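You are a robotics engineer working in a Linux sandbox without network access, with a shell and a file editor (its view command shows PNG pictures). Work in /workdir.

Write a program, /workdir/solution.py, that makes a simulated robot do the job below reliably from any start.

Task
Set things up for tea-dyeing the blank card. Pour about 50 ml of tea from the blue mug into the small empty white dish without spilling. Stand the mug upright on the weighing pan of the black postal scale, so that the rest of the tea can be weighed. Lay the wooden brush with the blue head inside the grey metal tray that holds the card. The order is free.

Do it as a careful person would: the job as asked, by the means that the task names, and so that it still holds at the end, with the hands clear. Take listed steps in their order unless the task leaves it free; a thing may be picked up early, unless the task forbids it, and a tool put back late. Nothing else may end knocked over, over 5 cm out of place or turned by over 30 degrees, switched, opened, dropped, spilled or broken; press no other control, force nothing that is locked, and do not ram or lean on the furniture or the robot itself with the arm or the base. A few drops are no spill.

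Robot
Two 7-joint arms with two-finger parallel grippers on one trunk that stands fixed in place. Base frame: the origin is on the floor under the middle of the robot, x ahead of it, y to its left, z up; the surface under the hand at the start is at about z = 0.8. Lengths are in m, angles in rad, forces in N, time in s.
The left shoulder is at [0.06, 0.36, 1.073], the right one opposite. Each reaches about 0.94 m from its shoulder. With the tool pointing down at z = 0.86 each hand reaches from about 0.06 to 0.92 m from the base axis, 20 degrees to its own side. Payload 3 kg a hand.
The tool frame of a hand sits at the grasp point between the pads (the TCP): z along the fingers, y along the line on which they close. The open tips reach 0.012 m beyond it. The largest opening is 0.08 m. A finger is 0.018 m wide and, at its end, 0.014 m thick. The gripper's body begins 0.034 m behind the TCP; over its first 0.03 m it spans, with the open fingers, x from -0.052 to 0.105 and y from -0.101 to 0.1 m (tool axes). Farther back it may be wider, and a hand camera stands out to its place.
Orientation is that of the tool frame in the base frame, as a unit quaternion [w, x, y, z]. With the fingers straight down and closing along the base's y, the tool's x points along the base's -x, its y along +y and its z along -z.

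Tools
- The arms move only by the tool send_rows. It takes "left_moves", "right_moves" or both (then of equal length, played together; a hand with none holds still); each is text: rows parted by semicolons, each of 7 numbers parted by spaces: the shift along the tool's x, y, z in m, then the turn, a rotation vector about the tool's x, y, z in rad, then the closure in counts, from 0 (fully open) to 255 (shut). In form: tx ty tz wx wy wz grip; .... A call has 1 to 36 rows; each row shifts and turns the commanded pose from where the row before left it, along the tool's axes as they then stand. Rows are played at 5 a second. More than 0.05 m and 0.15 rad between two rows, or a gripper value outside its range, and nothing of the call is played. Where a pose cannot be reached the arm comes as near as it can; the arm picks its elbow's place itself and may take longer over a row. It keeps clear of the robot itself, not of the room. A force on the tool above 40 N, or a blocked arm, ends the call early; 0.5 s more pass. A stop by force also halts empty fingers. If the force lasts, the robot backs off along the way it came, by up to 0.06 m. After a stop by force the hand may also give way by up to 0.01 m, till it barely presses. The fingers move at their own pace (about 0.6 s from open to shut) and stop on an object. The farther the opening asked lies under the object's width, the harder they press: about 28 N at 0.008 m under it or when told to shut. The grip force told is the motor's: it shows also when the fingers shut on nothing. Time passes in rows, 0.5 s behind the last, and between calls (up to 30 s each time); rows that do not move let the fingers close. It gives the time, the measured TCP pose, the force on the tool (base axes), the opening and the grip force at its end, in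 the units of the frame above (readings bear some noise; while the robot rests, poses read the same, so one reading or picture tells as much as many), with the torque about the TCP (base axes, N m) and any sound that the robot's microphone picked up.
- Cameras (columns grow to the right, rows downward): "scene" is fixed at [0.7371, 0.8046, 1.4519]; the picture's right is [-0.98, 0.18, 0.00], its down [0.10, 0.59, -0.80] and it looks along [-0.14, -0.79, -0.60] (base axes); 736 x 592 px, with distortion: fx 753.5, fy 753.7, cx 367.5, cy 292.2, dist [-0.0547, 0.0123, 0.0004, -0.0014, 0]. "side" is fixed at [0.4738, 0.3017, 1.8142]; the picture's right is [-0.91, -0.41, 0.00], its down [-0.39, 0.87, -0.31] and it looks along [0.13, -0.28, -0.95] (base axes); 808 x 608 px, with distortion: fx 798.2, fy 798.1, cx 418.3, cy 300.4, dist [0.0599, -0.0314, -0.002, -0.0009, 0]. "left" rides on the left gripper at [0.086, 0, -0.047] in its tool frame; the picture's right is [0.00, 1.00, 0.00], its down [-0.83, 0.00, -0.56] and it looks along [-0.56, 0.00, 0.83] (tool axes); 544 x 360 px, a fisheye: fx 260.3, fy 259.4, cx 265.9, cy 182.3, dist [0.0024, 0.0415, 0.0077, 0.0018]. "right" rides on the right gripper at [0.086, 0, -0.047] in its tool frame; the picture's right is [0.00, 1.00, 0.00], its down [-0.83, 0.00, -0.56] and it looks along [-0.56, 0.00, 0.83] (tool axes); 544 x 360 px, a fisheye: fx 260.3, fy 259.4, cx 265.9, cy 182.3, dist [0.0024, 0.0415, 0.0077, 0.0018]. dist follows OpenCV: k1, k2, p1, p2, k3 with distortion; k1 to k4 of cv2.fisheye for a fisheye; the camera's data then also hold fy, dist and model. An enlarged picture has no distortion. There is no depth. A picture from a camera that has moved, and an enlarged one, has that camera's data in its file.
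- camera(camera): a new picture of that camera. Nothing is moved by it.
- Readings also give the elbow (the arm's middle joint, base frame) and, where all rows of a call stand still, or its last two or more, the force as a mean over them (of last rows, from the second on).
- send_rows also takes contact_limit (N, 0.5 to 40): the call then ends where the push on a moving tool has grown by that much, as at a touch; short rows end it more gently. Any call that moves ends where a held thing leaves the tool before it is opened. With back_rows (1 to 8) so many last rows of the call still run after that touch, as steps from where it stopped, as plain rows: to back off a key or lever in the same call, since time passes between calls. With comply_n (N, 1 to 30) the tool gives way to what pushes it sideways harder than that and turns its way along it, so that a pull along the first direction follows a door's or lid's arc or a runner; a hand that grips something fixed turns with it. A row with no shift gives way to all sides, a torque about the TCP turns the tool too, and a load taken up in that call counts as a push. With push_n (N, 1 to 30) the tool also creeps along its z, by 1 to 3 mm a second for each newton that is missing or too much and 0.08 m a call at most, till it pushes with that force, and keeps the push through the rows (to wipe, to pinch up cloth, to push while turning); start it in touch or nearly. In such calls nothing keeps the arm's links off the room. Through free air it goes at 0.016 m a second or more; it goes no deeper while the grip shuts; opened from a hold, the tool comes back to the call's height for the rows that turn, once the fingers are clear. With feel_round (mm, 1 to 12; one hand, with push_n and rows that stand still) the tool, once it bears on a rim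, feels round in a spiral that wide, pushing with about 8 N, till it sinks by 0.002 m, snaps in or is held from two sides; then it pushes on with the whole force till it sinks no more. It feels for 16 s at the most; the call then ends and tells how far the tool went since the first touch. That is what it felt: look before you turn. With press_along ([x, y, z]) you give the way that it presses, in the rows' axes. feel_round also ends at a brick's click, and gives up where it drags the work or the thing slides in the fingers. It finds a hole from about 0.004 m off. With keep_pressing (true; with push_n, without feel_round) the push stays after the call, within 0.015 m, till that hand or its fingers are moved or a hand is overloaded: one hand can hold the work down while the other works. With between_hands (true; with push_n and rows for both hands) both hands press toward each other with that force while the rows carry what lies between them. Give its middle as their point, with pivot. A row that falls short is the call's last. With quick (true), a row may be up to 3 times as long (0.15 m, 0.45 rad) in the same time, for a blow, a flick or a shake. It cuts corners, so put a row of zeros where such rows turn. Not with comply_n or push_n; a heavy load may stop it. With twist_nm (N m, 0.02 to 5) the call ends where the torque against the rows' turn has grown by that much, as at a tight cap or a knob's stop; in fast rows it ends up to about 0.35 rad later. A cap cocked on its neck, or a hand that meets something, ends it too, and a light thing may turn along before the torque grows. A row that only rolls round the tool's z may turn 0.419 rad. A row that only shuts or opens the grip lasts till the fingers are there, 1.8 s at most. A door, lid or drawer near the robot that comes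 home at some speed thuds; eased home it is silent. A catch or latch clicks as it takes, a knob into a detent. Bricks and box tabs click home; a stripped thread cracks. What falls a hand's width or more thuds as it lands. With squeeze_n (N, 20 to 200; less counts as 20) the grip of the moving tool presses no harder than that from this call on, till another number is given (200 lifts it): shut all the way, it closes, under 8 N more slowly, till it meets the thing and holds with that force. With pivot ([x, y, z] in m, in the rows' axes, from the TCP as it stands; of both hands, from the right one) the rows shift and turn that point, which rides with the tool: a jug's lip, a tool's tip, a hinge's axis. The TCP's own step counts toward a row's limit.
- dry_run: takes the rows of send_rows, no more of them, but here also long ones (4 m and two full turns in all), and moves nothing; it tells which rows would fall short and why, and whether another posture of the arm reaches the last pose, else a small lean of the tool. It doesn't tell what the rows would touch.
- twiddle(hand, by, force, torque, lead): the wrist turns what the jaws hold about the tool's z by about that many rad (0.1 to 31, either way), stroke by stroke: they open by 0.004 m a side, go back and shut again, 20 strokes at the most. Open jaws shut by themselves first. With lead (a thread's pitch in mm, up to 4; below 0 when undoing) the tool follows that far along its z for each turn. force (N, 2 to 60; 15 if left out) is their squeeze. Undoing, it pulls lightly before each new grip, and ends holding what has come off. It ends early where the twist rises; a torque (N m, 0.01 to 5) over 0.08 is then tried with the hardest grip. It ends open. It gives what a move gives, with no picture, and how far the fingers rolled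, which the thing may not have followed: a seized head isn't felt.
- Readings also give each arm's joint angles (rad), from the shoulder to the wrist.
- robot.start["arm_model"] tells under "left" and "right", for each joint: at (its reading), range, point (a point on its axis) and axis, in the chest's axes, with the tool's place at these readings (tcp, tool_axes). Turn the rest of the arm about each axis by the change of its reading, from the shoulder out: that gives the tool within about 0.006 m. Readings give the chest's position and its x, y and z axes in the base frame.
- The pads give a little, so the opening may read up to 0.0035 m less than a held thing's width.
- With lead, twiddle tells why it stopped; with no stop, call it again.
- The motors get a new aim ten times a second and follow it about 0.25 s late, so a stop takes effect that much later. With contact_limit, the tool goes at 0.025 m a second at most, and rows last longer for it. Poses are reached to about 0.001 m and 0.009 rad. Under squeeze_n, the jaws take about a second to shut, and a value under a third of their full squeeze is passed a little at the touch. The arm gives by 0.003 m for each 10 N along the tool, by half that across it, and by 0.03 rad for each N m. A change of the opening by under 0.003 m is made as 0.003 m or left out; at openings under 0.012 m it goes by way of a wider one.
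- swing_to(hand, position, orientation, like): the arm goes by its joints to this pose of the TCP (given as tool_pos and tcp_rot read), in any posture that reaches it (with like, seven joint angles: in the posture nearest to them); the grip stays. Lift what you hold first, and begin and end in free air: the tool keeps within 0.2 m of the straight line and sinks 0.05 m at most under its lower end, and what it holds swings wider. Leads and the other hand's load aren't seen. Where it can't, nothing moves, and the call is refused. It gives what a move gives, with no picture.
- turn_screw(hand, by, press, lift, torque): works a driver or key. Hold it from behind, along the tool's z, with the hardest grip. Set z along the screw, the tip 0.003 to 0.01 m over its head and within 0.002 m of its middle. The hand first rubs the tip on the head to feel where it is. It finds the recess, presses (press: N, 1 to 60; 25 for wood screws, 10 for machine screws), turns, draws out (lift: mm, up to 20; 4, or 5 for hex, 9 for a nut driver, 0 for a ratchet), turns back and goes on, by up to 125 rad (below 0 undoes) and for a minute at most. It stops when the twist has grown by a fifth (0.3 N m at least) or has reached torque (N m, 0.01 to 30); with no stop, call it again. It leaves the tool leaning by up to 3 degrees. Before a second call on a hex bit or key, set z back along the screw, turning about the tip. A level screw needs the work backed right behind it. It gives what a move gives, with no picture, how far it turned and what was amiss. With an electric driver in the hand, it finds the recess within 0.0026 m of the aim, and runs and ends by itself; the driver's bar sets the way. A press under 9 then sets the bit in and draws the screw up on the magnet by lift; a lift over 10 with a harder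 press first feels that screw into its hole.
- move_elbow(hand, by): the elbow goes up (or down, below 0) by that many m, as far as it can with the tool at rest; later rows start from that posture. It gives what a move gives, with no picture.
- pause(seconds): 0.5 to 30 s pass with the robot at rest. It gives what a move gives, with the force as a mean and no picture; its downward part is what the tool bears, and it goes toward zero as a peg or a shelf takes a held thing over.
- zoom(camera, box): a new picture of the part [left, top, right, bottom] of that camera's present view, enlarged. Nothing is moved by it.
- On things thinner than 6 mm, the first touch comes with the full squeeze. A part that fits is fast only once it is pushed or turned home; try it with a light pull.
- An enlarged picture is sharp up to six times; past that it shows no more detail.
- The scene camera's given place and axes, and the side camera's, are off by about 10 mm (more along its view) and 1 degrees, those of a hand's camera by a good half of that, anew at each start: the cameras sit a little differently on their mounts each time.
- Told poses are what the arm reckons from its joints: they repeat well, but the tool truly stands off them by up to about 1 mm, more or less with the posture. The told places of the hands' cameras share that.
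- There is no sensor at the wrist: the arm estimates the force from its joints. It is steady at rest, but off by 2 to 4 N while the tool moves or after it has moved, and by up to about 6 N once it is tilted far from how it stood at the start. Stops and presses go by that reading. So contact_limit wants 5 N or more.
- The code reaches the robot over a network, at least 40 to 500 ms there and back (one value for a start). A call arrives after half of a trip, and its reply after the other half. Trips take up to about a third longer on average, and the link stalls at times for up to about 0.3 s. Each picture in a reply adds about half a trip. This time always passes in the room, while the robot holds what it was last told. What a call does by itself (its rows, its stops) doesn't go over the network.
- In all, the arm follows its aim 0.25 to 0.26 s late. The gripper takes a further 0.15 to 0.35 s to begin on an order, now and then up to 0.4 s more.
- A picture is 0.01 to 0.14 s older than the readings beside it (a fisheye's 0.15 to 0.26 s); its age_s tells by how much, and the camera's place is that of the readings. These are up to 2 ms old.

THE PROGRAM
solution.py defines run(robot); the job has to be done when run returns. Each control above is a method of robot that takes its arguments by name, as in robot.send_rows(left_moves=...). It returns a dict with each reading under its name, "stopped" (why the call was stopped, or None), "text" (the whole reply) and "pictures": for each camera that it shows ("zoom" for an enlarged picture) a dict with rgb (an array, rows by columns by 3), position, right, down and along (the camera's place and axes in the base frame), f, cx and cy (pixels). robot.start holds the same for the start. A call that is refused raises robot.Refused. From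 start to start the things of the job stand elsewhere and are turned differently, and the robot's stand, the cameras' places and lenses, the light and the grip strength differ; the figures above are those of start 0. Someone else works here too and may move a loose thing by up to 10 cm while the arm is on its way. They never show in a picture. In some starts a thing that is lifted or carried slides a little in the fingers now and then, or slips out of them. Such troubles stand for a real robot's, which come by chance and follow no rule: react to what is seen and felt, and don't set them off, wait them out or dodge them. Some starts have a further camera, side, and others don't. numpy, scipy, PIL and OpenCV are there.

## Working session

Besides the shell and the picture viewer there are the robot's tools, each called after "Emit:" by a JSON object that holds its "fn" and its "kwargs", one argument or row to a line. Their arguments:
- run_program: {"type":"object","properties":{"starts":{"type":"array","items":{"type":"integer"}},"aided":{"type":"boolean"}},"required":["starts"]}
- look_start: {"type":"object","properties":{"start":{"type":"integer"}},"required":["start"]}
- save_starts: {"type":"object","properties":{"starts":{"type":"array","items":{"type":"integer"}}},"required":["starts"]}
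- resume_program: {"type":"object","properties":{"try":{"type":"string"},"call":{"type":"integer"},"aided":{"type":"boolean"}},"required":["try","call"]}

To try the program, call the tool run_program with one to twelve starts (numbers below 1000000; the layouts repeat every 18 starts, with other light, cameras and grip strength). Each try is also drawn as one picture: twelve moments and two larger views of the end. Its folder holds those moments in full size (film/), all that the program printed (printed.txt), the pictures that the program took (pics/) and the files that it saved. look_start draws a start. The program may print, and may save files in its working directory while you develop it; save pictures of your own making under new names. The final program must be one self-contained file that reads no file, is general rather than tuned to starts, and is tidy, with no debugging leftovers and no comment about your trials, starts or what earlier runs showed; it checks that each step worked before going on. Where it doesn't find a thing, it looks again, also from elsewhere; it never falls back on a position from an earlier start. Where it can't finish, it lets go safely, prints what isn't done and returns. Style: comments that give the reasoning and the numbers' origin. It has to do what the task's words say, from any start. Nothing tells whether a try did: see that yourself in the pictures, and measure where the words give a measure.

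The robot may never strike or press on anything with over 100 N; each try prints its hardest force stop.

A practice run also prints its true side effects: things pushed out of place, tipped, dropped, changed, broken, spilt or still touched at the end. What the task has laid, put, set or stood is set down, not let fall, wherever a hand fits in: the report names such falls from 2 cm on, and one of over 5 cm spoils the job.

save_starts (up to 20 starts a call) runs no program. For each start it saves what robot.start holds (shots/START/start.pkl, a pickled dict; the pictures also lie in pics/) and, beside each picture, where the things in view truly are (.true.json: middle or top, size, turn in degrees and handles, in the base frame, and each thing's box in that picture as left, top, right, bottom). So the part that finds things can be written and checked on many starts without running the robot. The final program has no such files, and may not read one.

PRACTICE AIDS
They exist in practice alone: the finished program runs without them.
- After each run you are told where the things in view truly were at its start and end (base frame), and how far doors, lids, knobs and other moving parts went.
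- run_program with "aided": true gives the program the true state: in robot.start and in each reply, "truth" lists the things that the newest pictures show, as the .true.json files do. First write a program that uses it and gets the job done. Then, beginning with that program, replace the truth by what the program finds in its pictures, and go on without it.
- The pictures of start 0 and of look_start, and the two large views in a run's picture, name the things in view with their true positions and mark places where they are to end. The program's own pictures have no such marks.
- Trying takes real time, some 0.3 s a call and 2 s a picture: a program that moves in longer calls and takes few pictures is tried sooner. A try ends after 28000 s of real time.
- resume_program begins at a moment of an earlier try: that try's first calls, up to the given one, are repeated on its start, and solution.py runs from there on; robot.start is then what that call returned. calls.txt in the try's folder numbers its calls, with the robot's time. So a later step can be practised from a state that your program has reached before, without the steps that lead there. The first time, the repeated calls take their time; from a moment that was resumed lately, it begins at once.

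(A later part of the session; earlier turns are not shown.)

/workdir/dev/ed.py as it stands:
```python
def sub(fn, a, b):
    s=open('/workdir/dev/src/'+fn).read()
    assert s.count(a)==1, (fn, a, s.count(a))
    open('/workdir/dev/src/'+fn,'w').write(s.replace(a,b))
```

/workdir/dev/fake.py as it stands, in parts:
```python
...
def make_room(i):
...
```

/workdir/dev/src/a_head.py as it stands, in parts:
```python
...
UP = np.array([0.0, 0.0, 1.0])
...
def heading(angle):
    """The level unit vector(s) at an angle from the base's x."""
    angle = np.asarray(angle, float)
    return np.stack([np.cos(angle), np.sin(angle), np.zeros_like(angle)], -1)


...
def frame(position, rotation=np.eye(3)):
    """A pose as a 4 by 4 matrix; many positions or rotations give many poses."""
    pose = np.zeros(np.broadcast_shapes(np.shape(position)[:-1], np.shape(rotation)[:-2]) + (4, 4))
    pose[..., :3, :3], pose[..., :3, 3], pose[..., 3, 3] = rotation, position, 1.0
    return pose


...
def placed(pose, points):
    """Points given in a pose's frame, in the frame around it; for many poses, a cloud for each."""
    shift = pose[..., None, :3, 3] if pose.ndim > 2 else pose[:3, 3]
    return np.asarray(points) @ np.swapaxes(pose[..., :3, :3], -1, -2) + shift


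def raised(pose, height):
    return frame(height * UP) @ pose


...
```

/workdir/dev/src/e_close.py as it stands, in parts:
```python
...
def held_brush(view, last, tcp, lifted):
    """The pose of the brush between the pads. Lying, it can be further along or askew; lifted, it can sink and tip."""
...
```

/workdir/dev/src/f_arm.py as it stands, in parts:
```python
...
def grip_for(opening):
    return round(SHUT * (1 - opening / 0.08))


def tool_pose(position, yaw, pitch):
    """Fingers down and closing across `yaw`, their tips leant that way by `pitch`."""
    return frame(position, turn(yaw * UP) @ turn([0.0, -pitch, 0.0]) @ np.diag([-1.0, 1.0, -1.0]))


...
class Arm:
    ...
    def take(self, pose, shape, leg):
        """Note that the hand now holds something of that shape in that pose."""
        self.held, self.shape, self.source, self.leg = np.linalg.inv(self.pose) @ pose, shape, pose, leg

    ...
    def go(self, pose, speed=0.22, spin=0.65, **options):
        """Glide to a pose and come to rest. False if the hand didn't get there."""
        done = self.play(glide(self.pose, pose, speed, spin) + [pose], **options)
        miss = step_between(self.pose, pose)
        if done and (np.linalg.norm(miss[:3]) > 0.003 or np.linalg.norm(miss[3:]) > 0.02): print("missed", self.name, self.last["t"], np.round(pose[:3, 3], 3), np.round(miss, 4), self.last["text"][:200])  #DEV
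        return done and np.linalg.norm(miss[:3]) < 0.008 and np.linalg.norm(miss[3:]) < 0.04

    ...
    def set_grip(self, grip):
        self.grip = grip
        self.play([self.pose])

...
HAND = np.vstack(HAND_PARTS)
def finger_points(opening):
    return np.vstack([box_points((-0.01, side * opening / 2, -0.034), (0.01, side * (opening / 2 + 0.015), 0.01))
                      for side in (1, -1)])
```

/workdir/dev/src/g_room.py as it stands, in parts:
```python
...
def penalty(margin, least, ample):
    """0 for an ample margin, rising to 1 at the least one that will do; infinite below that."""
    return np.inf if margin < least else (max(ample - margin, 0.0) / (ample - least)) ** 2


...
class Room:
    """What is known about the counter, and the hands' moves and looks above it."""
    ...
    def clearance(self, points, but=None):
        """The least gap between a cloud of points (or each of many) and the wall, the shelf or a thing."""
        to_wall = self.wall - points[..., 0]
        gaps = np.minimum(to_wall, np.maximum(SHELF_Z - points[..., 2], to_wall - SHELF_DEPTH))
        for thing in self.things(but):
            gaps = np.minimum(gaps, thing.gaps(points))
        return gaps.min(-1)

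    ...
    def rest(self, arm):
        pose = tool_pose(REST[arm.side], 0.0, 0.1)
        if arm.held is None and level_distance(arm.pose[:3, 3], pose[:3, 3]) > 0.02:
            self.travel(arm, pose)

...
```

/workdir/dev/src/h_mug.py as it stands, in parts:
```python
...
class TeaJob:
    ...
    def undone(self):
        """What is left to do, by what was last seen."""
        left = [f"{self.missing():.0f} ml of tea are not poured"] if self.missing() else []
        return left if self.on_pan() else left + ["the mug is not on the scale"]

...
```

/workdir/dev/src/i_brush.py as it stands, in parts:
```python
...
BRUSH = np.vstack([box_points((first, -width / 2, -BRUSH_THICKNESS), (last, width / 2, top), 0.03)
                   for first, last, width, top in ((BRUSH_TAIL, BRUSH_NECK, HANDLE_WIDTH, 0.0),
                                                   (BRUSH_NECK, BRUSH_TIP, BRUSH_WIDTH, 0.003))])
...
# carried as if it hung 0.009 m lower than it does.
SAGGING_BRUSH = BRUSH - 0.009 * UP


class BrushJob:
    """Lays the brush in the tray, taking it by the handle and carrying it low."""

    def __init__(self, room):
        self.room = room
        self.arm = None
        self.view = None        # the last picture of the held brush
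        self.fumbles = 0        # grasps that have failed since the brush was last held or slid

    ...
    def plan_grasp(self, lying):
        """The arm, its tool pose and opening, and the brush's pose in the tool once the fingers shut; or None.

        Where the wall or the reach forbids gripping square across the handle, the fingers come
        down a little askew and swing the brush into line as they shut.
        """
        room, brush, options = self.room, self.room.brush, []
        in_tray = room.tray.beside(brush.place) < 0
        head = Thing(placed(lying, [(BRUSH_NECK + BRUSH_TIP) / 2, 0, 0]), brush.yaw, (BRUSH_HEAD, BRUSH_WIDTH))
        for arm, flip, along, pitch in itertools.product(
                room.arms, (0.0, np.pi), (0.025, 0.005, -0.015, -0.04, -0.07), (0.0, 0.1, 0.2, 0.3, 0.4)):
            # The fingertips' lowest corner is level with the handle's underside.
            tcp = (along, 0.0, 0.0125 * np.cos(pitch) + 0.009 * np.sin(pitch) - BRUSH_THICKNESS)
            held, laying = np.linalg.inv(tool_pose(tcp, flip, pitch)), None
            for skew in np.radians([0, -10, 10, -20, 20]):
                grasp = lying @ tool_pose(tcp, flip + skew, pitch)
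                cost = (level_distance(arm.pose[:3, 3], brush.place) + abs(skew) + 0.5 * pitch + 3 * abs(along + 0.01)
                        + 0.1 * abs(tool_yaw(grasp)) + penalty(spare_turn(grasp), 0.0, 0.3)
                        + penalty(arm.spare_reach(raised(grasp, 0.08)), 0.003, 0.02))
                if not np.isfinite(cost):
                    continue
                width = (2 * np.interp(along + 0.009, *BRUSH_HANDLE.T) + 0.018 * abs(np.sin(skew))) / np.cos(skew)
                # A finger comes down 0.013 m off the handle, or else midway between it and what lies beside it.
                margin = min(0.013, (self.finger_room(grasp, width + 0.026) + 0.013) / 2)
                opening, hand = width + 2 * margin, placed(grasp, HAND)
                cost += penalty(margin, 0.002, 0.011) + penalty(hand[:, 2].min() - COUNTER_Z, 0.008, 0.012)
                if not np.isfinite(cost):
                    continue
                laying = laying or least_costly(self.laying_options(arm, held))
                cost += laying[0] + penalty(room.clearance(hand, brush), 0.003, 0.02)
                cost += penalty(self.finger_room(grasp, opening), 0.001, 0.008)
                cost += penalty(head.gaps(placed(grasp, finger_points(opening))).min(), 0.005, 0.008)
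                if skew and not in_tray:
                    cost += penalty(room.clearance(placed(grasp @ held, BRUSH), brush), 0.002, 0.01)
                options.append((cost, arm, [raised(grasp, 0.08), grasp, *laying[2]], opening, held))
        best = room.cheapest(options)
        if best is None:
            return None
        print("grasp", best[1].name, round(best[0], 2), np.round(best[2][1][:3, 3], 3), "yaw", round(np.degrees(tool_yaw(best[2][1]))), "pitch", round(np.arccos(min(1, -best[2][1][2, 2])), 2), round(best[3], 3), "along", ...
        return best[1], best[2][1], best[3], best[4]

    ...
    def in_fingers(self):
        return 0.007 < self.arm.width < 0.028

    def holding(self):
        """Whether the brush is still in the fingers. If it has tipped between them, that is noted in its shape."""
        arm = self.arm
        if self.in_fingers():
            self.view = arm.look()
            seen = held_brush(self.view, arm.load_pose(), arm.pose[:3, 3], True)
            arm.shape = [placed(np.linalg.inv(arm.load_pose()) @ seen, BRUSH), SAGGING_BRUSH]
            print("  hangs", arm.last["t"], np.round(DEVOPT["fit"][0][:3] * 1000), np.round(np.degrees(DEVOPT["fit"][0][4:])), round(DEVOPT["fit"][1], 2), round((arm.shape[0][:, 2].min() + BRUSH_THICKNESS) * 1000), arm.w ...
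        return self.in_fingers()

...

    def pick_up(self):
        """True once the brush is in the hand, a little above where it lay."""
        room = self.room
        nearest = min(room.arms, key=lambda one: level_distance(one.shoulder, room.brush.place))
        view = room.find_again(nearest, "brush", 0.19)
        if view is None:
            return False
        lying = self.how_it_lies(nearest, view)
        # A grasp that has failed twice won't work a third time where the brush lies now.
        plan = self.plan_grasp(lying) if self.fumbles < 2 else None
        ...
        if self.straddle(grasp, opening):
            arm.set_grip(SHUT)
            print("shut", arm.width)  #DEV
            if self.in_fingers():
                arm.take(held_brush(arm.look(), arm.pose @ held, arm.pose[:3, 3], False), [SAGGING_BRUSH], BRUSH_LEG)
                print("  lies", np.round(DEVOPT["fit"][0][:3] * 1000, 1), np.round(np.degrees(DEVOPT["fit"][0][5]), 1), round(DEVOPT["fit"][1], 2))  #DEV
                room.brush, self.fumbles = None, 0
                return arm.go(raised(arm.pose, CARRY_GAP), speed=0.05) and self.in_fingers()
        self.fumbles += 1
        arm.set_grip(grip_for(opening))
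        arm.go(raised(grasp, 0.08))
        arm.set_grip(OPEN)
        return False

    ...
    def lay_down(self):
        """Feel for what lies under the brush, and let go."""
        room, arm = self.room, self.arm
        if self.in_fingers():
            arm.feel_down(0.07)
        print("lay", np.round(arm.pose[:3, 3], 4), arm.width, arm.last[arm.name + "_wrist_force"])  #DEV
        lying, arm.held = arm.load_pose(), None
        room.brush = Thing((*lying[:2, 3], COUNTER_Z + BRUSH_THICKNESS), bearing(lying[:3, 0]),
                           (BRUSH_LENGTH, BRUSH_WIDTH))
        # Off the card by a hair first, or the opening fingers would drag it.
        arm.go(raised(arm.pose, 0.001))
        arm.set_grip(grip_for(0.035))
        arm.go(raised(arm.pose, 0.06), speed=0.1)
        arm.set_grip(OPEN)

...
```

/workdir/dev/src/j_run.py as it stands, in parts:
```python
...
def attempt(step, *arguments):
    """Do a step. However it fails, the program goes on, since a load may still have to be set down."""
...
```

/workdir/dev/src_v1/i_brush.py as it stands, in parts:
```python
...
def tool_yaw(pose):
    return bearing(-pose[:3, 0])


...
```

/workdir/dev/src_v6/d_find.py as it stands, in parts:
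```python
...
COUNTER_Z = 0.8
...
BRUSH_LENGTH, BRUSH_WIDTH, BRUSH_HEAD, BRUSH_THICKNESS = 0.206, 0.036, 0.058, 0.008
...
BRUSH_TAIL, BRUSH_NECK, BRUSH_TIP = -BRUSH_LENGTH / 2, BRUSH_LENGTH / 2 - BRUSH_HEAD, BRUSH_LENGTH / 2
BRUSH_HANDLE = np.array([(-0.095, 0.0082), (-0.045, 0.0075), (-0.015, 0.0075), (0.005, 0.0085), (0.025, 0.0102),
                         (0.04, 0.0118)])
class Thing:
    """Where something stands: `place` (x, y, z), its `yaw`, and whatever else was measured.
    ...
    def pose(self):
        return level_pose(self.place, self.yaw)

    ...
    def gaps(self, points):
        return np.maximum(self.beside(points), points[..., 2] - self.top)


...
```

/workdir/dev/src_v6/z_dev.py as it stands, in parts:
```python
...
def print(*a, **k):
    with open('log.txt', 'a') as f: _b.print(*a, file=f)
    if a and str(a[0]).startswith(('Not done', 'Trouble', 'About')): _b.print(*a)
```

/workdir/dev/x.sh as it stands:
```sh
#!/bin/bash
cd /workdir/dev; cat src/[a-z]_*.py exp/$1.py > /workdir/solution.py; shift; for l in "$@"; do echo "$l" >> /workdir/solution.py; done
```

```bash
cd /workdir/dev; python3 - <<'E'
import cv2,numpy as np
d='/workdir/runs/044_start9003/pics/'
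ims=[cv2.resize(cv2.imread(d+n+'_right.png'),None,fx=1.2,fy=1.2) for n in ('077','087','145','151','155','164')]
cv2.imwrite('m.png',np.vstack([np.hstack(ims[i:i+2]) for i in (0,2,4)]))
E
cat t11.py
```

```text
from fake import *
from multiprocessing import Pool
import time,sys
def one(i):
    room,T=make_room(i); rng=np.random.default_rng(i); b0=room.brush; out=[]
    for a in room.arms: a.pose=tool_pose((0.6,0.2*a.side,1.05),0,0)
    for k in range(13):
        room.brush=b0
        if k: room.brush=moved(room,rng)
        job=BrushJob(room)
        try:
            r=job.plan_grasp(room.brush.pose())
            n=0
            while r is None and n<3:
                L=room.brush.pose()
                best=room.cheapest(job.pushing_options(L)) or room.cheapest(job.drawing_options(L)); n+=1
                if best is None: raise Trouble()
                _,arm,(ab,touch,_,end),press=best; shift=(end-touch)[:3,3]
                out.append('[%s%.0f,%.0f p%.1f y%.0f]'%('d' if press>0 else 'P',*(shift[:2]*1000),np.arccos(min(1,-touch[2,2])),np.degrees(tool_yaw(touch))))
                room.brush=Thing(room.brush.place+shift*(0.7 if press>0 else 0.9),room.brush.yaw,room.brush.size); r=job.plan_grasp(room.brush.pose())
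            if r is None: raise Trouble()
            arm,g,o,held=r
            skew=np.degrees(wrap(bearing((g@held)[:3,0])-room.brush.yaw))
            out.append('%d/%d/%d/%d'%(round(abs(skew)),round(10*np.arccos(min(1,-g[2,2]))),o*1000,np.linalg.inv(held)[0,3]*100))
        except Trouble: out.append('X(%.0f)'%(1000*(room.wall-room.brush.place[0])))
    return '%2d wall-x %.3f yaw %4.0f: '%(i,room.wall-b0.place[0],np.degrees(b0.yaw))+' '.join(out)
t=time.time()
with Pool(8) as p:
    for l in p.map(one,[int(a) for a in sys.argv[1:]] or range(18)): P(l)
P(time.time()-t)
```

View /workdir/dev/m.png

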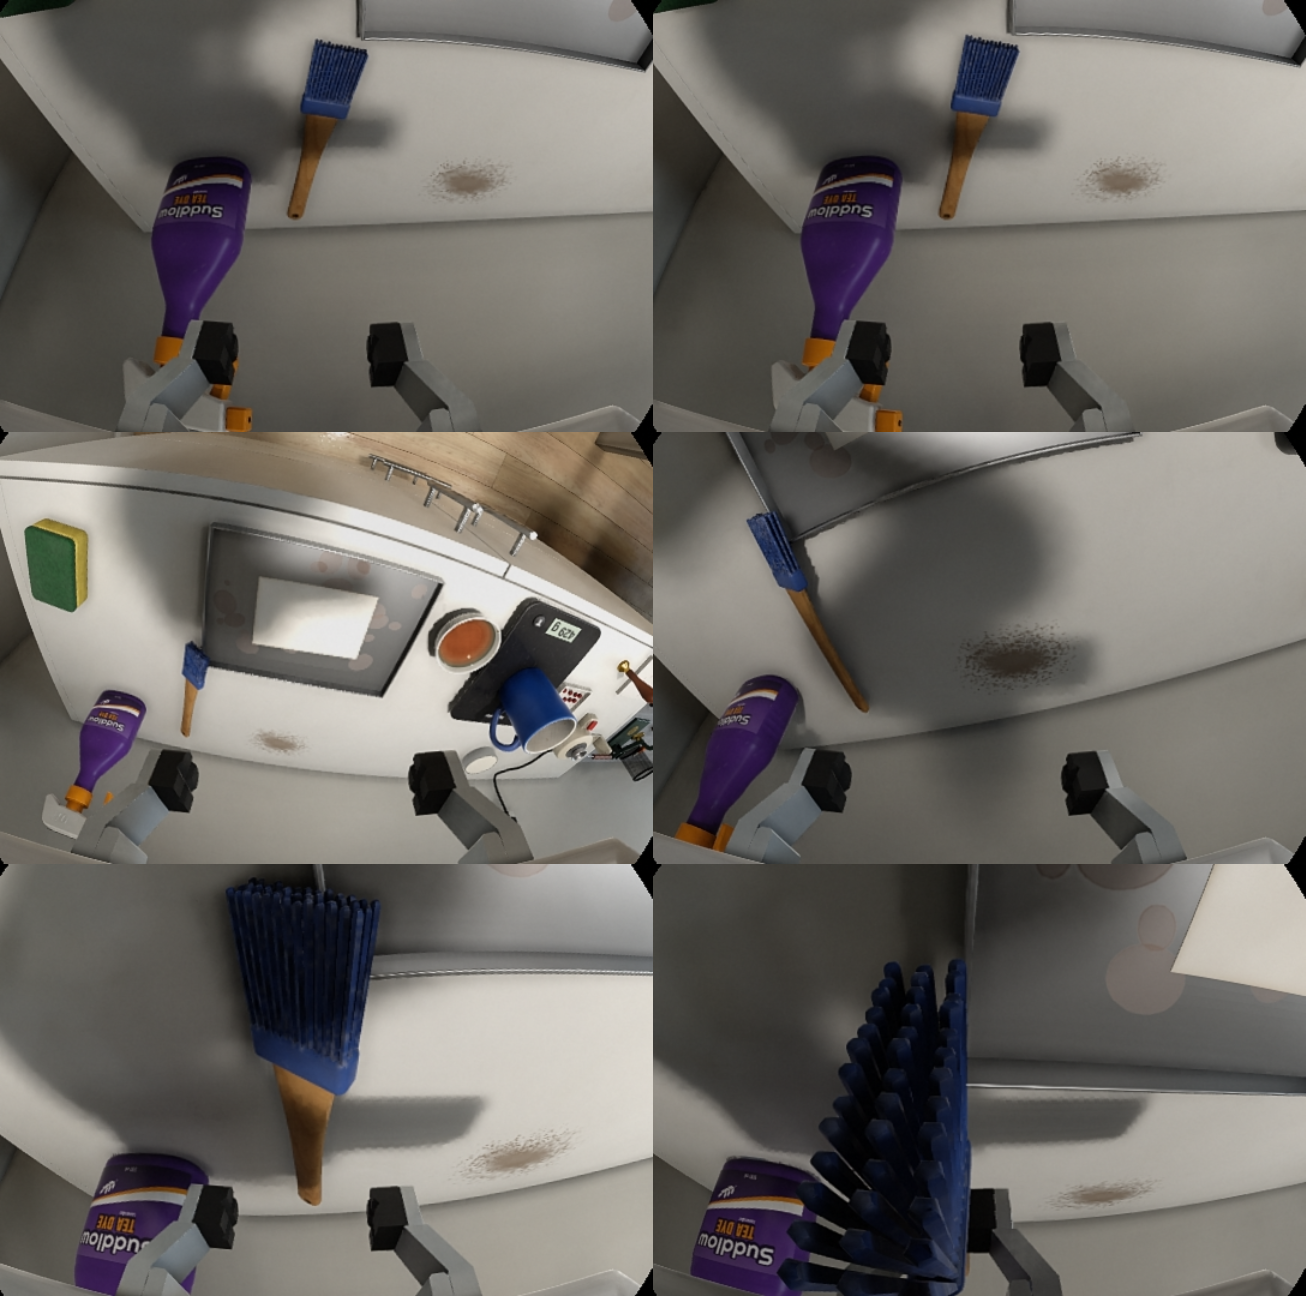

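```bash
cd /workdir/dev && cp -r src src_v7 && python3 - <<'E'
from ed import sub
f='i_brush.py'
sub(f,'''SAGGING_BRUSH = BRUSH - 0.009 * UP

''','''SAGGING_BRUSH = BRUSH - 0.009 * UP
# Where along the brush the fingers may take it, and what that costs: the middle of the handle is
# best; the head is for when nothing else can be got at.
GRIP_SPOTS = {-0.07: 0.18, -0.04: 0.09, -0.015: 0.015, 0.005: 0.045, 0.025: 0.1, 0.056: 0.9, 0.085: 1.5}


def gripped_width(along):
    """The most that the brush measures across, under pads that are 0.018 m wide."""
    return BRUSH_WIDTH if along > BRUSH_NECK else 2 * np.interp(along + 0.009, *BRUSH_HANDLE.T)

''')
sub(f,'''        for arm, flip, along, pitch in itertools.product(
                room.arms, (0.0, np.pi), (0.025, 0.005, -0.015, -0.04, -0.07), (0.0, 0.1, 0.2, 0.3, 0.4)):
''','''        for arm, flip, along, pitch in itertools.product(room.arms, (0, np.pi), GRIP_SPOTS, (0, 0.1, 0.2, 0.3, 0.4)):
''')
sub(f,"0.5 * pitch + 3 * abs(along + 0.01)","0.5 * pitch + GRIP_SPOTS[along]")
sub(f,"width = (2 * np.interp(along + 0.009, *BRUSH_HANDLE.T) + 0.018 * abs(np.sin(skew))) / np.cos(skew)","width = (gripped_width(along) + 0.018 * abs(np.sin(skew))) / np.cos(skew)")
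sub(f,'''                cost += penalty(head.gaps(placed(grasp, finger_points(opening))).min(), 0.005, 0.008)
''','''                if along < BRUSH_NECK:
                    cost += penalty(head.gaps(placed(grasp, finger_points(opening))).min(), 0.005, 0.008)
''')
sub(f,'''        return 0.007 < self.arm.width < 0.028
''','''        return self.arm.width > 0.005
''')
sub(f,'''            if self.in_fingers():
                arm.take(held_brush(''','''            # The handle is 0.015 m wide or more; narrower than 0.0125 m, the brush is on its edge.
            if self.in_fingers() and arm.width < 0.0125:
                self.push_over()
            elif self.in_fingers() and arm.width < gripped_width(np.linalg.inv(held)[0, 3]) + 0.007:
                arm.take(held_brush(''')
sub(f,'''        self.fumbles += 1
        arm.set_grip(grip_for(opening))
        arm.go(raised(grasp, 0.08))
''','''        self.fumbles += 1
        arm.set_grip(grip_for(opening))
        arm.go(raised(arm.pose, 0.08))
''')
sub(f,'''    def pick_up(self):
''','''    def push_over(self):
        """Tip a brush that stands on its edge between the fingers onto its face, toward the side with more room."""
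        room, arm = self.room, self.arm
        # The fingertips meet the handle's upper half, and pass over the brush once it lies flat.
        start = raised(arm.pose, COUNTER_Z + 0.028 - arm.pose[2, 3])
        points = np.vstack([placed(start, HAND), placed(room.brush.pose(), BRUSH)])
        shift = max((aside * heading(tool_yaw(start) + np.pi / 2) for aside in (-0.03, 0.03)),
                    key=lambda one: room.clearance(points + one, room.brush))
        arm.set_grip(grip_for(0.04))
        if arm.go(start):
            arm.go(frame(shift) @ start, contact_limit=8.0)
        print("pushover", np.round(shift, 3), arm.width)  #DEV

    def pick_up(self):
''')
sub(f,'''        arm.set_grip(grip_for(0.035))
        arm.go(raised(arm.pose, 0.06), speed=0.1)''','''        arm.set_grip(grip_for(arm.width + 0.018))
        arm.go(raised(arm.pose, 0.06), speed=0.1)''')
E
./build.sh "DEVOPT.update(record=False,display=True)"; cat > t31.py <<'E'
from fake import *
import time
for lay,x,y,yaw in ((3,.8148,-.2076,164),(3,.8146,-.2074,164),(3,.82,-.21,170),(7,.816,-.18,117),(7,.822,-.185,115)):
    room,T=make_room(lay)
    for a in room.arms: a.pose=tool_pose((0.6,0.2*a.side,1.05),0,0)
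    room.brush=Thing((x,y,0.808),np.radians(yaw),(BRUSH_LENGTH,BRUSH_WIDTH)); job=BrushJob(room)
    t=time.process_time(); r=job.plan_grasp(room.brush.pose())
    P(lay,x,y,yaw,'%.1fs'%(time.process_time()-t),None if r is None else (round(r[2],3),np.linalg.inv(r[3])[0,3].round(3),round(np.arccos(min(1,-r[1][2,2])),2),round(np.degrees(tool_yaw(r[1])))))
E
python3 t31.py; python3 t11.py
```

```text
1992 /workdir/solution.py
3 0.8148 -0.2076 164 0.8s (np.float64(0.062), np.float64(0.056), np.float64(0.3), -16)
3 0.8146 -0.2074 164 0.9s (np.float64(0.062), np.float64(0.056), np.float64(0.2), -16)
3 0.82 -0.21 170 0.9s (np.float64(0.062), np.float64(0.056), np.float64(0.3), -10)
7 0.816 -0.18 117 1.0s (np.float64(0.062), np.float64(0.085), np.float64(0.4), -63)
7 0.822 -0.185 115 1.1s None
 0 wall-x 0.070 yaw   66: [d-56,-21 p0.1 y-20] 0/0/40/-4 0/0/40/-4 0/0/36/0 0/1/41/-7 0/0/41/-1 20/3/48/-7 [d-30,0 p0.3 y-20] 0/0/41/-1 0/1/40/-3 0/0/38/-1 [d-56,21 p0.3 y20] 0/2/41/-7 0/1/41/-7 0/2/41/-1 0/0/37/-1
 1 wall-x 0.110 yaw  -97: 0/0/48/2 [P13,119 p0.0 y-6] 0/0/41/-7 [d-85,31 p0.4 y-0] 0/0/48/2 X(24) 0/0/41/-1 0/0/41/-1 [d-28,10 p0.1 y-0] 0/0/48/2 0/0/41/-1 X(26) 0/0/44/0 [d-85,31 p0.4 y-0] 0/0/48/2 0/0/37/-4 0/0/34/-1
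 2 wall-x 0.079 yaw  -74: 10/4/44/-7 10/4/44/-7 [d-60,0 p0.1 y-0] 0/0/41/-7 0/0/41/-1 0/0/41/-1 0/0/41/-1 0/0/41/-1 [d-69,58 p0.3 y-0] 0/0/41/-7 0/0/41/-1 0/0/41/-1 0/0/41/-1 0/0/41/-1 0/0/41/-1
 3 wall-x 0.097 yaw  156: 0/1/44/0 0/3/48/2 0/2/44/0 0/2/44/0 0/2/48/2 0/3/48/2 0/2/48/2 0/2/44/0 0/2/48/2 0/3/48/2 0/3/48/2 0/3/48/2 10/3/51/2
 4 wall-x 0.170 yaw  -90: 0/0/41/-1 [d-23,19 p0.1 y-0] 0/0/41/-1 0/0/41/-1 0/0/41/-1 0/0/41/-1 0/0/41/-1 [d-46,39 p0.1 y-0] 0/0/41/-1 0/0/41/-1 0/2/36/0 [d45,78 p0.1 y-40] 0/0/41/-1 0/2/46/2 0/0/48/2 0/0/48/2
 5 wall-x 0.102 yaw    9: 0/0/41/-1 0/0/41/-1 0/2/41/-7 0/0/41/-1 0/1/33/-7 10/1/44/-7 10/2/44/-7 0/2/41/-7 0/3/40/-4 0/0/36/-4 0/3/38/-7 0/4/41/-7 [d-16,89 p0.3 y-40] 10/0/44/-7
 6 wall-x 0.116 yaw  -57: 0/0/41/-1 0/1/41/-7 0/0/40/-4 0/1/41/-7 0/4/41/-7 0/1/41/-7 0/0/41/-1 0/1/41/-7 0/0/41/-7 0/0/41/-1 0/0/40/-4 0/0/41/-7 0/0/41/-1
 7 wall-x 0.092 yaw  120: 10/2/51/2 10/3/51/2 10/2/51/2 0/0/44/0 0/0/41/-1 0/1/44/0 0/4/62/5 0/0/41/-1 0/0/41/-1 0/4/62/5 0/0/44/0 10/2/51/2 0/0/44/0
 8 wall-x 0.280 yaw  178: 0/0/40/-4 0/0/48/2 0/0/41/-1 0/0/38/-1 0/0/41/-1 0/0/41/-1 0/0/41/-1 0/0/41/-1 0/0/41/-1 0/0/41/-1 0/1/48/2 0/0/45/2 0/0/41/-1
 9 wall-x 0.161 yaw   78: 0/0/41/-1 10/0/45/-1 0/1/44/0 [d-56,21 p0.6 y-20] 0/0/41/-7 0/0/44/0 0/0/41/-1 10/3/44/-7 0/0/40/-4 0/0/44/0 0/0/44/0 0/2/40/-4 0/0/41/-1 0/1/40/-3
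10 wall-x 0.115 yaw  108: 0/0/48/2 [d-69,58 p0.3 y-0] 10/3/51/2 [d-56,21 p0.1 y-0] 0/0/48/2 [d-60,0 p0.3 y-0] 20/3/56/2 [d-69,58 p0.4 y-0] 20/3/56/2 0/4/62/8 0/0/41/-7 10/4/65/8 10/4/65/8 0/0/41/-1 0/0/36/-7 0/0/41/-1 [d-56,21 p0.1 y-0] 10/2/51/2
11 wall-x 0.065 yaw  117: [d-46,39 p0.3 y-0] 10/2/51/2 0/3/36/2 0/3/44/0 0/3/39/2 10/3/51/2 0/2/43/5 10/3/51/2 10/3/51/2 0/3/51/8 0/1/30/-1 [d-60,0 p0.4 y20] 10/4/51/2 0/3/33/0 0/3/48/2
12 wall-x 0.134 yaw  -94: 0/0/41/-1 0/0/41/-1 20/3/56/2 0/0/41/-1 20/3/49/-1 [d-46,39 p0.1 y-0] 0/0/48/2 0/0/41/-1 [d-85,31 p0.4 y-0] 20/3/52/0 [d-85,31 p0.5 y-0] 20/3/56/2 [d-46,39 p0.1 y-0] 0/0/48/2 0/0/48/2 [d-85,31 p0.5 y-0] [d-23,19 p0.1 y-0] 0/0/48/2 0/3/45/8
13 wall-x 0.231 yaw  -97: 10/1/44/0 10/0/51/2 20/3/48/-7 0/0/58/5 0/4/62/5 0/3/62/5 0/0/41/-1 0/2/62/8 10/4/44/-7 0/0/44/0 0/0/41/-1 0/0/48/2 0/0/44/0
14 wall-x 0.135 yaw  111: 0/0/41/-1 20/3/52/0 0/1/62/8 0/0/41/-1 0/0/39/-4 0/1/62/8 0/1/62/8 0/0/41/-1 20/3/56/2 [d-69,58 p0.3 y-0] 10/1/51/2 0/0/41/-1 0/0/41/-1 0/0/41/-1
15 wall-x 0.124 yaw   58: 0/0/41/-1 0/0/44/0 0/0/41/-1 [d-46,39 p0.1 y-0] 0/0/40/-4 0/0/44/0 0/0/41/-1 0/0/41/-1 0/0/41/-1 0/0/41/-1 0/0/41/-1 10/0/44/-7 0/0/41/-1 0/0/40/-4
16 wall-x 0.115 yaw -143: 0/1/44/0 0/1/41/-1 0/1/44/0 0/0/44/0 0/0/41/-1 0/0/40/-4 0/0/40/-4 0/0/41/-1 0/2/48/2 0/0/40/-4 0/0/44/0 10/0/45/-1 0/0/40/-4
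17 wall-x 0.113 yaw  -27: 0/0/41/-1 0/0/41/-1 0/0/41/-1 0/0/41/-1 0/0/41/-1 0/0/41/-1 0/1/40/-3 0/0/41/-1 0/0/41/-1 0/0/41/-7 0/0/40/-4 0/0/41/-1 0/0/41/-1
192.51198530197144
```

```bash
cd /workdir/dev && cat > exp/head.py <<'E'
def run(robot):
    np.set_printoptions(suppress=True, linewidth=200, legacy="1.25")
    room = Room(robot)
    job = BrushJob(room)
    k = int(robot.start["left_tool_pos"][0] * 1e4) % 2
    GRIP_SPOTS.update({(0.056, 0.085)[k]: -3.0})
    attempt(job.do)
    print("Not done:", job.undone())
    room.rest(room.arms[0]); room.rest(room.arms[1])
E
./x.sh head
```

```text
(no output)
```

Emit:
{"fn": "run_program", "kwargs": {
  "starts": [3,7,10,11,13,14]
}}

```text
start 3: the program ran to its end; ended at 70 s after 45 calls; force stops 0; side effects: none; picture: runs/049_start3/film.png
truly, at the start (base frame, m): mug middle [0.801, 0.057, 0.847], turned -19.0 degrees; dye dish middle [0.58, 0.134, 0.815], turned -90.0 degrees; postal scale pan top [0.628, 0.274, 0.818], turned -90.0 degrees; paste brush middle [0.833, -0.129, 0.806], turned 156.0 degrees; dyeing tray top [0.61, -0.046, 0.802], turned -90.0 degrees; postal scale tare button middle [0.524, 0.219, 0.819], slid to -0.0 (shut 0.0, open 0.002); postal scale middle [0.61, 0.274, 0.809], turned -90.0 degrees; spray bottle trigger middle [0.83, -0.266, 0.98], turned to -0.0 degrees (shut 0.0, open 20.0); wax pellet middle [0.629, 0.401, 0.805], turned -39.0 degrees; sponge middle [0.59, -0.35, 0.816]; wax pellet middle [0.651, 0.404, 0.805], turned 29.0 degrees; wax pellet middle [0.631, 0.423, 0.805], turned -56.0 degrees; wax pellet middle [0.669, 0.406, 0.805], turned 97.0 degrees; wax pellet middle [0.649, 0.424, 0.805], turned 12.0 degrees; spray bottle middle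 [0.83, -0.297, 0.912], turned -90.0 degrees; wax pellet middle [0.633, 0.442, 0.805], turned -73.0 degrees
truly, at the end (base frame, m): mug middle [0.801, 0.057, 0.847], turned -19.0 degrees; dye dish middle [0.58, 0.134, 0.815], turned -90.0 degrees; postal scale pan top [0.628, 0.274, 0.818], turned -90.0 degrees; paste brush middle [0.604, -0.049, 0.808], turned -115.0 degrees; dyeing tray top [0.61, -0.046, 0.802], turned -90.0 degrees; bee seal die middle [0.55, 0.51, 0.844], turned -90.0 degrees; sponge middle [0.59, -0.35, 0.816]; stone tile middle [0.56, 0.62, 0.804], turned -90.0 degrees; wax pellet middle [0.631, 0.423, 0.805], turned -56.0 degrees; wax pellet middle [0.633, 0.442, 0.805], turned -73.0 degrees; wax pellet middle [0.629, 0.401, 0.805], turned -39.0 degrees; wax pellet middle [0.634, 0.457, 0.805], turned -90.0 degrees; postal scale tare button middle [0.524, 0.219, 0.819], slid to -0.0 (shut 0.0, open 0.002); wax pellet middle [0.647, 0.454, 0.805], turned -22.0 degrees; wax pellet middle [0.647, 0.439, 0.805], turned -5.0 degrees; wax pellet middle [0.649, 0.424, 0.805], turned 12.0 degrees
truly, parts that move: postal scale tare button slides from 0 (shut) to 2 (open) mm: -0 at the start, -0 to -0 on the way, -0 at the end; spray bottle trigger turns from 0 (shut) to 20 (open) degrees: -0 at the start, -0 to -0 on the way, -0 at the end; right supply cupboard door turns from 0 (shut) to 108 (open) degrees: 0 at the start, 0 to 0 on the way, 0 at the end
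Not done: []

start 7: the program ran to its end; ended at 79 s after 40 calls; force stops 0; side effects: none; picture: runs/049_start7/film.png
truly, at the start (base frame, m): mug middle [0.782, 0.076, 0.847], turned 79.0 degrees; dye dish middle [0.554, 0.13, 0.815], turned -90.0 degrees; postal scale pan top [0.602, 0.27, 0.818], turned -90.0 degrees; paste brush middle [0.788, -0.117, 0.806], turned 120.0 degrees; dyeing tray top [0.584, -0.05, 0.802], turned -90.0 degrees; postal scale tare button middle [0.498, 0.215, 0.819], slid to -0.0 (shut 0.0, open 0.002); dyeing tray middle [0.584, -0.05, 0.807], turned -90.0 degrees; blank dyeing card middle [0.584, -0.05, 0.802], turned -87.0 degrees; postal scale middle [0.584, 0.27, 0.809], turned -90.0 degrees; spray bottle trigger middle [0.804, -0.269, 0.98], turned to -0.0 degrees (shut 0.0, open 20.0); sponge middle [0.54, -0.3, 0.816]; wax pellet middle [0.579, 0.451, 0.805], turned -39.0 degrees; wax pellet middle [0.601, 0.454, 0.805], turned 29.0 degrees; wax pellet middle [0.582, 0.473, 0.805], turned -56.0 degrees; wax pellet middle [0.619, 0.456, 0.805], turned 97.0 degrees; wax pellet middle [0.599, 0.474, 0.805], turned 12.0 degrees
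truly, at the end (base frame, m): mug middle [0.782, 0.076, 0.847], turned 79.0 degrees; dye dish middle [0.554, 0.13, 0.815], turned -90.0 degrees; postal scale pan top [0.602, 0.27, 0.818], turned -90.0 degrees; paste brush middle [0.582, -0.046, 0.808], turned 118.0 degrees; dyeing tray top [0.584, -0.05, 0.802], turned -90.0 degrees; bee seal die middle [0.5, 0.56, 0.844], turned -90.0 degrees; sponge middle [0.54, -0.3, 0.816]; wax pellet middle [0.579, 0.451, 0.805], turned -39.0 degrees; wax pellet middle [0.582, 0.473, 0.805], turned -56.0 degrees; wax pellet middle [0.583, 0.492, 0.805], turned -73.0 degrees; wax pellet middle [0.584, 0.507, 0.805], turned -90.0 degrees; wax pellet middle [0.599, 0.474, 0.805], turned 12.0 degrees; wax pellet middle [0.597, 0.489, 0.805], turned -5.0 degrees; wax pellet middle [0.601, 0.454, 0.805], turned 29.0 degrees; wax pellet middle [0.597, 0.504, 0.805], turned -22.0 degrees; wax pellet tray middle [0.6, 0.48, 0.806], turned -90.0 degrees
truly, parts that move: postal scale tare button slides from 0 (shut) to 2 (open) mm: -0 at the start, -0 to -0 on the way, -0 at the end; spray bottle trigger turns from 0 (shut) to 20 (open) degrees: -0 at the start, -0 to -0 on the way, -0 at the end; right supply cupboard door turns from 0 (shut) to 108 (open) degrees: 0 at the start, 0 to 0 on the way, 0 at the end
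Not done: []

start 10: the program ran to its end; ended at 72 s after 35 calls; force stops 0; side effects: none; picture: runs/049_start10/film.png
truly, at the start (base frame, m): mug middle [0.707, 0.192, 0.847], turned 79.0 degrees; dye dish middle [0.48, 0.121, 0.815], turned -90.0 degrees; postal scale pan top [0.528, 0.261, 0.818], turned -90.0 degrees; paste brush middle [0.715, -0.083, 0.806], turned 108.0 degrees; dyeing tray top [0.529, -0.166, 0.802], turned -94.0 degrees; spray bottle trigger middle [0.73, -0.278, 0.98], turned to -0.0 degrees (shut 0.0, open 20.0); postal scale middle [0.51, 0.261, 0.809], turned -90.0 degrees; postal scale tare button middle [0.424, 0.206, 0.819], slid to -0.0 (shut 0.0, open 0.002); spray bottle middle [0.73, -0.309, 0.912], turned -90.0 degrees; wax pellet middle [0.529, 0.401, 0.805], turned -39.0 degrees; dyeing tray middle [0.529, -0.166, 0.807], turned -94.0 degrees; blank dyeing card middle [0.529, -0.166, 0.802], turned -91.0 degrees; wax pellet middle [0.551, 0.404, 0.805], turned 29.0 degrees; wax pellet middle [0.531, 0.423, 0.805], turned -56.0 degrees; wax pellet middle [0.569, 0.406, 0.805], turned 97.0 degrees; wax pellet middle [0.549, 0.424, 0.805], turned 12.0 degrees
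truly, at the end (base frame, m): mug middle [0.707, 0.192, 0.847], turned 79.0 degrees; dye dish middle [0.48, 0.121, 0.815], turned -90.0 degrees; postal scale pan top [0.528, 0.261, 0.818], turned -90.0 degrees; paste brush middle [0.527, -0.165, 0.808], turned 112.0 degrees; dyeing tray top [0.529, -0.166, 0.802], turned -94.0 degrees; bee seal die middle [0.45, 0.51, 0.844], turned -90.0 degrees; sponge middle [0.49, -0.35, 0.816]; wax pellet middle [0.533, 0.442, 0.805], turned -73.0 degrees; wax pellet middle [0.531, 0.423, 0.805], turned -56.0 degrees; wax pellet middle [0.534, 0.457, 0.805], turned -90.0 degrees; wax pellet middle [0.529, 0.401, 0.805], turned -39.0 degrees; wax pellet middle [0.547, 0.454, 0.805], turned -22.0 degrees; wax pellet middle [0.547, 0.439, 0.805], turned -5.0 degrees; wax pellet middle [0.549, 0.424, 0.805], turned 12.0 degrees; wax pellet tray middle [0.55, 0.43, 0.806], turned -90.0 degrees; wax pellet middle [0.551, 0.404, 0.805], turned 29.0 degrees
truly, parts that move: spray bottle trigger turns from 0 (shut) to 20 (open) degrees: -0 at the start, -0 to -0 on the way, -0 at the end; postal scale tare button slides from 0 (shut) to 2 (open) mm: -0 at the start, -0 to -0 on the way, -0 at the end; right supply cupboard door turns from 0 (shut) to 108 (open) degrees: 0 at the start, 0 to 0 on the way, 0 at the end
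Not done: []

start 11: the program ran to its end; ended at 79 s after 47 calls; force stops 0; side effects: none; picture: runs/049_start11/film.png
truly, at the start (base frame, m): mug middle [0.805, 0.082, 0.847], turned 136.0 degrees; dye dish middle [0.58, 0.046, 0.815], turned -90.0 degrees; postal scale pan top [0.628, 0.186, 0.818], turned -90.0 degrees; paste brush middle [0.865, -0.154, 0.806], turned 117.0 degrees; dyeing tray top [0.646, -0.133, 0.802], turned -168.0 degrees; spray bottle trigger middle [0.83, -0.353, 0.98], turned to -0.0 degrees (shut 0.0, open 20.0); sponge middle [0.59, -0.35, 0.816]; dyeing tray middle [0.646, -0.133, 0.807], turned -168.0 degrees; blank dyeing card middle [0.646, -0.133, 0.802], turned -165.0 degrees; spray bottle middle [0.83, -0.384, 0.912], turned -90.0 degrees; postal scale middle [0.61, 0.186, 0.809], turned -90.0 degrees; postal scale tare button middle [0.524, 0.131, 0.819], slid to -0.0 (shut 0.0, open 0.002); wax pellet middle [0.629, 0.401, 0.805], turned -39.0 degrees; wax pellet middle [0.651, 0.404, 0.805], turned 29.0 degrees; wax pellet middle [0.631, 0.423, 0.805], turned -56.0 degrees; wax pellet middle [0.669, 0.406, 0.805], turned 97.0 degrees
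truly, at the end (base frame, m): mug middle [0.805, 0.082, 0.847], turned 136.0 degrees; dye dish middle [0.58, 0.046, 0.815], turned -90.0 degrees; postal scale pan top [0.628, 0.186, 0.818], turned -90.0 degrees; paste brush middle [0.642, -0.132, 0.808], turned 167.0 degrees; dyeing tray top [0.646, -0.133, 0.802], turned -168.0 degrees; bee seal die middle [0.55, 0.51, 0.844], turned -90.0 degrees; sponge middle [0.59, -0.35, 0.816]; stone tile middle [0.56, 0.62, 0.804], turned -90.0 degrees; wax pellet middle [0.631, 0.423, 0.805], turned -56.0 degrees; wax pellet middle [0.633, 0.442, 0.805], turned -73.0 degrees; wax pellet middle [0.629, 0.401, 0.805], turned -39.0 degrees; wax pellet middle [0.634, 0.457, 0.805], turned -90.0 degrees; wax pellet middle [0.647, 0.454, 0.805], turned -22.0 degrees; wax pellet middle [0.647, 0.439, 0.805], turned -5.0 degrees; wax pellet middle [0.649, 0.424, 0.805], turned 12.0 degrees; wax pellet tray middle [0.65, 0.43, 0.806], turned -90.0 degrees
truly, parts that move: spray bottle trigger turns from 0 (shut) to 20 (open) degrees: -0 at the start, -0 to -0 on the way, -0 at the end; postal scale tare button slides from 0 (shut) to 2 (open) mm: -0 at the start, -0 to -0 on the way, -0 at the end; right supply cupboard door turns from 0 (shut) to 108 (open) degrees: 0 at the start, 0 to 0 on the way, 0 at the end
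Not done: []

start 13: the program ran to its end; ended at 110 s after 61 calls; force stops 0; side effects: none; picture: runs/049_start13/film.png
truly, at the start (base frame, m): mug middle [0.788, 0.239, 0.847], turned 73.0 degrees; dye dish middle [0.53, 0.197, 0.815], turned -90.0 degrees; postal scale pan top [0.578, 0.337, 0.818], turned -90.0 degrees; paste brush middle [0.649, -0.293, 0.806], turned -97.0 degrees; dyeing tray top [0.56, 0.017, 0.802], turned -90.0 degrees; postal scale middle [0.56, 0.337, 0.809], turned -90.0 degrees; postal scale tare button middle [0.474, 0.282, 0.819], slid to -0.0 (shut 0.0, open 0.002); spray bottle trigger middle [0.78, -0.202, 0.98], turned to -0.0 degrees (shut 0.0, open 20.0); wax pellet middle [0.601, 0.454, 0.805], turned 29.0 degrees; wax pellet middle [0.582, 0.473, 0.805], turned -56.0 degrees; wax pellet middle [0.599, 0.474, 0.805], turned 12.0 degrees; wax pellet middle [0.621, 0.472, 0.805], turned 80.0 degrees; wax pellet tray middle [0.6, 0.48, 0.806], turned -90.0 degrees; wax pellet middle [0.583, 0.492, 0.805], turned -73.0 degrees; wax pellet middle [0.597, 0.489, 0.805], turned -5.0 degrees; bee seal die middle [0.5, 0.56, 0.844], turned -90.0 degrees
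truly, at the end (base frame, m): mug middle [0.788, 0.239, 0.847], turned 73.0 degrees; dye dish middle [0.53, 0.197, 0.815], turned -90.0 degrees; postal scale pan top [0.578, 0.337, 0.818], turned -90.0 degrees; paste brush middle [0.558, 0.014, 0.808], turned -64.0 degrees; dyeing tray top [0.56, 0.017, 0.802], turned -90.0 degrees; bee seal die middle [0.5, 0.56, 0.844], turned -90.0 degrees; sponge middle [0.54, -0.3, 0.816]; postal scale tare button middle [0.474, 0.282, 0.819], slid to -0.0 (shut 0.0, open 0.002); wax pellet middle [0.582, 0.473, 0.805], turned -56.0 degrees; postal scale middle [0.56, 0.337, 0.809], turned -90.0 degrees; wax pellet middle [0.597, 0.489, 0.805], turned -5.0 degrees; wax pellet tray middle [0.6, 0.48, 0.806], turned -90.0 degrees; stone tile middle [0.51, 0.67, 0.804], turned -90.0 degrees; wax warmer switch middle [0.639, 0.61, 0.822], turned to 8.0 degrees (shut 8.0, open -8.0); spray bottle trigger middle [0.78, -0.202, 0.98], turned to -0.0 degrees (shut 0.0, open 20.0)
truly, parts that move: postal scale tare button slides from 0 (shut) to 2 (open) mm: -0 at the start, -0 to -0 on the way, -0 at the end; spray bottle trigger turns from 0 (shut) to 20 (open) degrees: -0 at the start, -0 to -0 on the way, -0 at the end; right supply cupboard door turns from 0 (shut) to 108 (open) degrees: 0 at the start, 0 to 0 on the way, 0 at the end; wax warmer switch turns from 8 (shut) to -8 (open) degrees: 8 at the start, 8 to 8 on the way, 8 at the end
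Not done: []

start 14: the program ran to its end; ended at 78 s after 51 calls; force stops 0; side effects: none; picture: runs/049_start14/film.png
truly, at the start (base frame, m): mug middle [0.803, 0.103, 0.847], turned 110.0 degrees; dye dish middle [0.53, 0.031, 0.815], turned -90.0 degrees; postal scale pan top [0.578, 0.171, 0.818], turned -90.0 degrees; paste brush middle [0.745, -0.084, 0.806], turned 111.0 degrees; dyeing tray top [0.56, -0.149, 0.802], turned -90.0 degrees; spray bottle trigger middle [0.78, -0.368, 0.98], turned to -0.0 degrees (shut 0.0, open 20.0); dyeing tray middle [0.56, -0.149, 0.807], turned -90.0 degrees; blank dyeing card middle [0.56, -0.149, 0.802], turned -87.0 degrees; sponge middle [0.54, -0.35, 0.816]; postal scale middle [0.56, 0.171, 0.809], turned -90.0 degrees; postal scale tare button middle [0.474, 0.116, 0.819], slid to -0.0 (shut 0.0, open 0.002); spray bottle middle [0.78, -0.399, 0.912], turned -90.0 degrees; wax pellet middle [0.601, 0.404, 0.805], turned 29.0 degrees; wax pellet middle [0.619, 0.406, 0.805], turned 97.0 degrees; wax pellet middle [0.581, 0.423, 0.805], turned -56.0 degrees; paste tin middle [0.79, 0.251, 0.811], turned -90.0 degrees
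truly, at the end (base frame, m): mug middle [0.803, 0.103, 0.847], turned 110.0 degrees; dye dish middle [0.53, 0.031, 0.815], turned -90.0 degrees; postal scale pan top [0.578, 0.171, 0.818], turned -90.0 degrees; paste brush middle [0.548, -0.151, 0.808], turned -103.0 degrees; dyeing tray top [0.56, -0.149, 0.802], turned -90.0 degrees; bee seal die middle [0.5, 0.51, 0.844], turned -90.0 degrees; sponge middle [0.54, -0.35, 0.816]; stone tile middle [0.51, 0.62, 0.804], turned -90.0 degrees; wax pellet tray middle [0.6, 0.43, 0.806], turned -90.0 degrees; dyeing tray middle [0.56, -0.149, 0.807], turned -90.0 degrees; blank dyeing card middle [0.56, -0.149, 0.802], turned -87.0 degrees; wax pellet middle [0.619, 0.406, 0.805], turned 97.0 degrees; wax warmer switch middle [0.639, 0.56, 0.822], turned to 8.0 degrees (shut 8.0, open -8.0); spray bottle trigger middle [0.78, -0.368, 0.98], turned to -0.0 degrees (shut 0.0, open 20.0); melting spoon middle [0.7, 0.618, 0.852], turned -90.0 degrees
truly, parts that move: spray bottle trigger turns from 0 (shut) to 20 (open) degrees: -0 at the start, -0 to -0 on the way, -0 at the end; postal scale tare button slides from 0 (shut) to 2 (open) mm: -0 at the start, -0 to -0 on the way, -0 at the end; right supply cupboard door turns from 0 (shut) to 108 (open) degrees: 0 at the start, 0 to 0 on the way, 0 at the end; wax warmer switch turns from 8 (shut) to -8 (open) degrees: 8 at the start, 8 to 8 on the way, 8 at the end
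Not done: []
```

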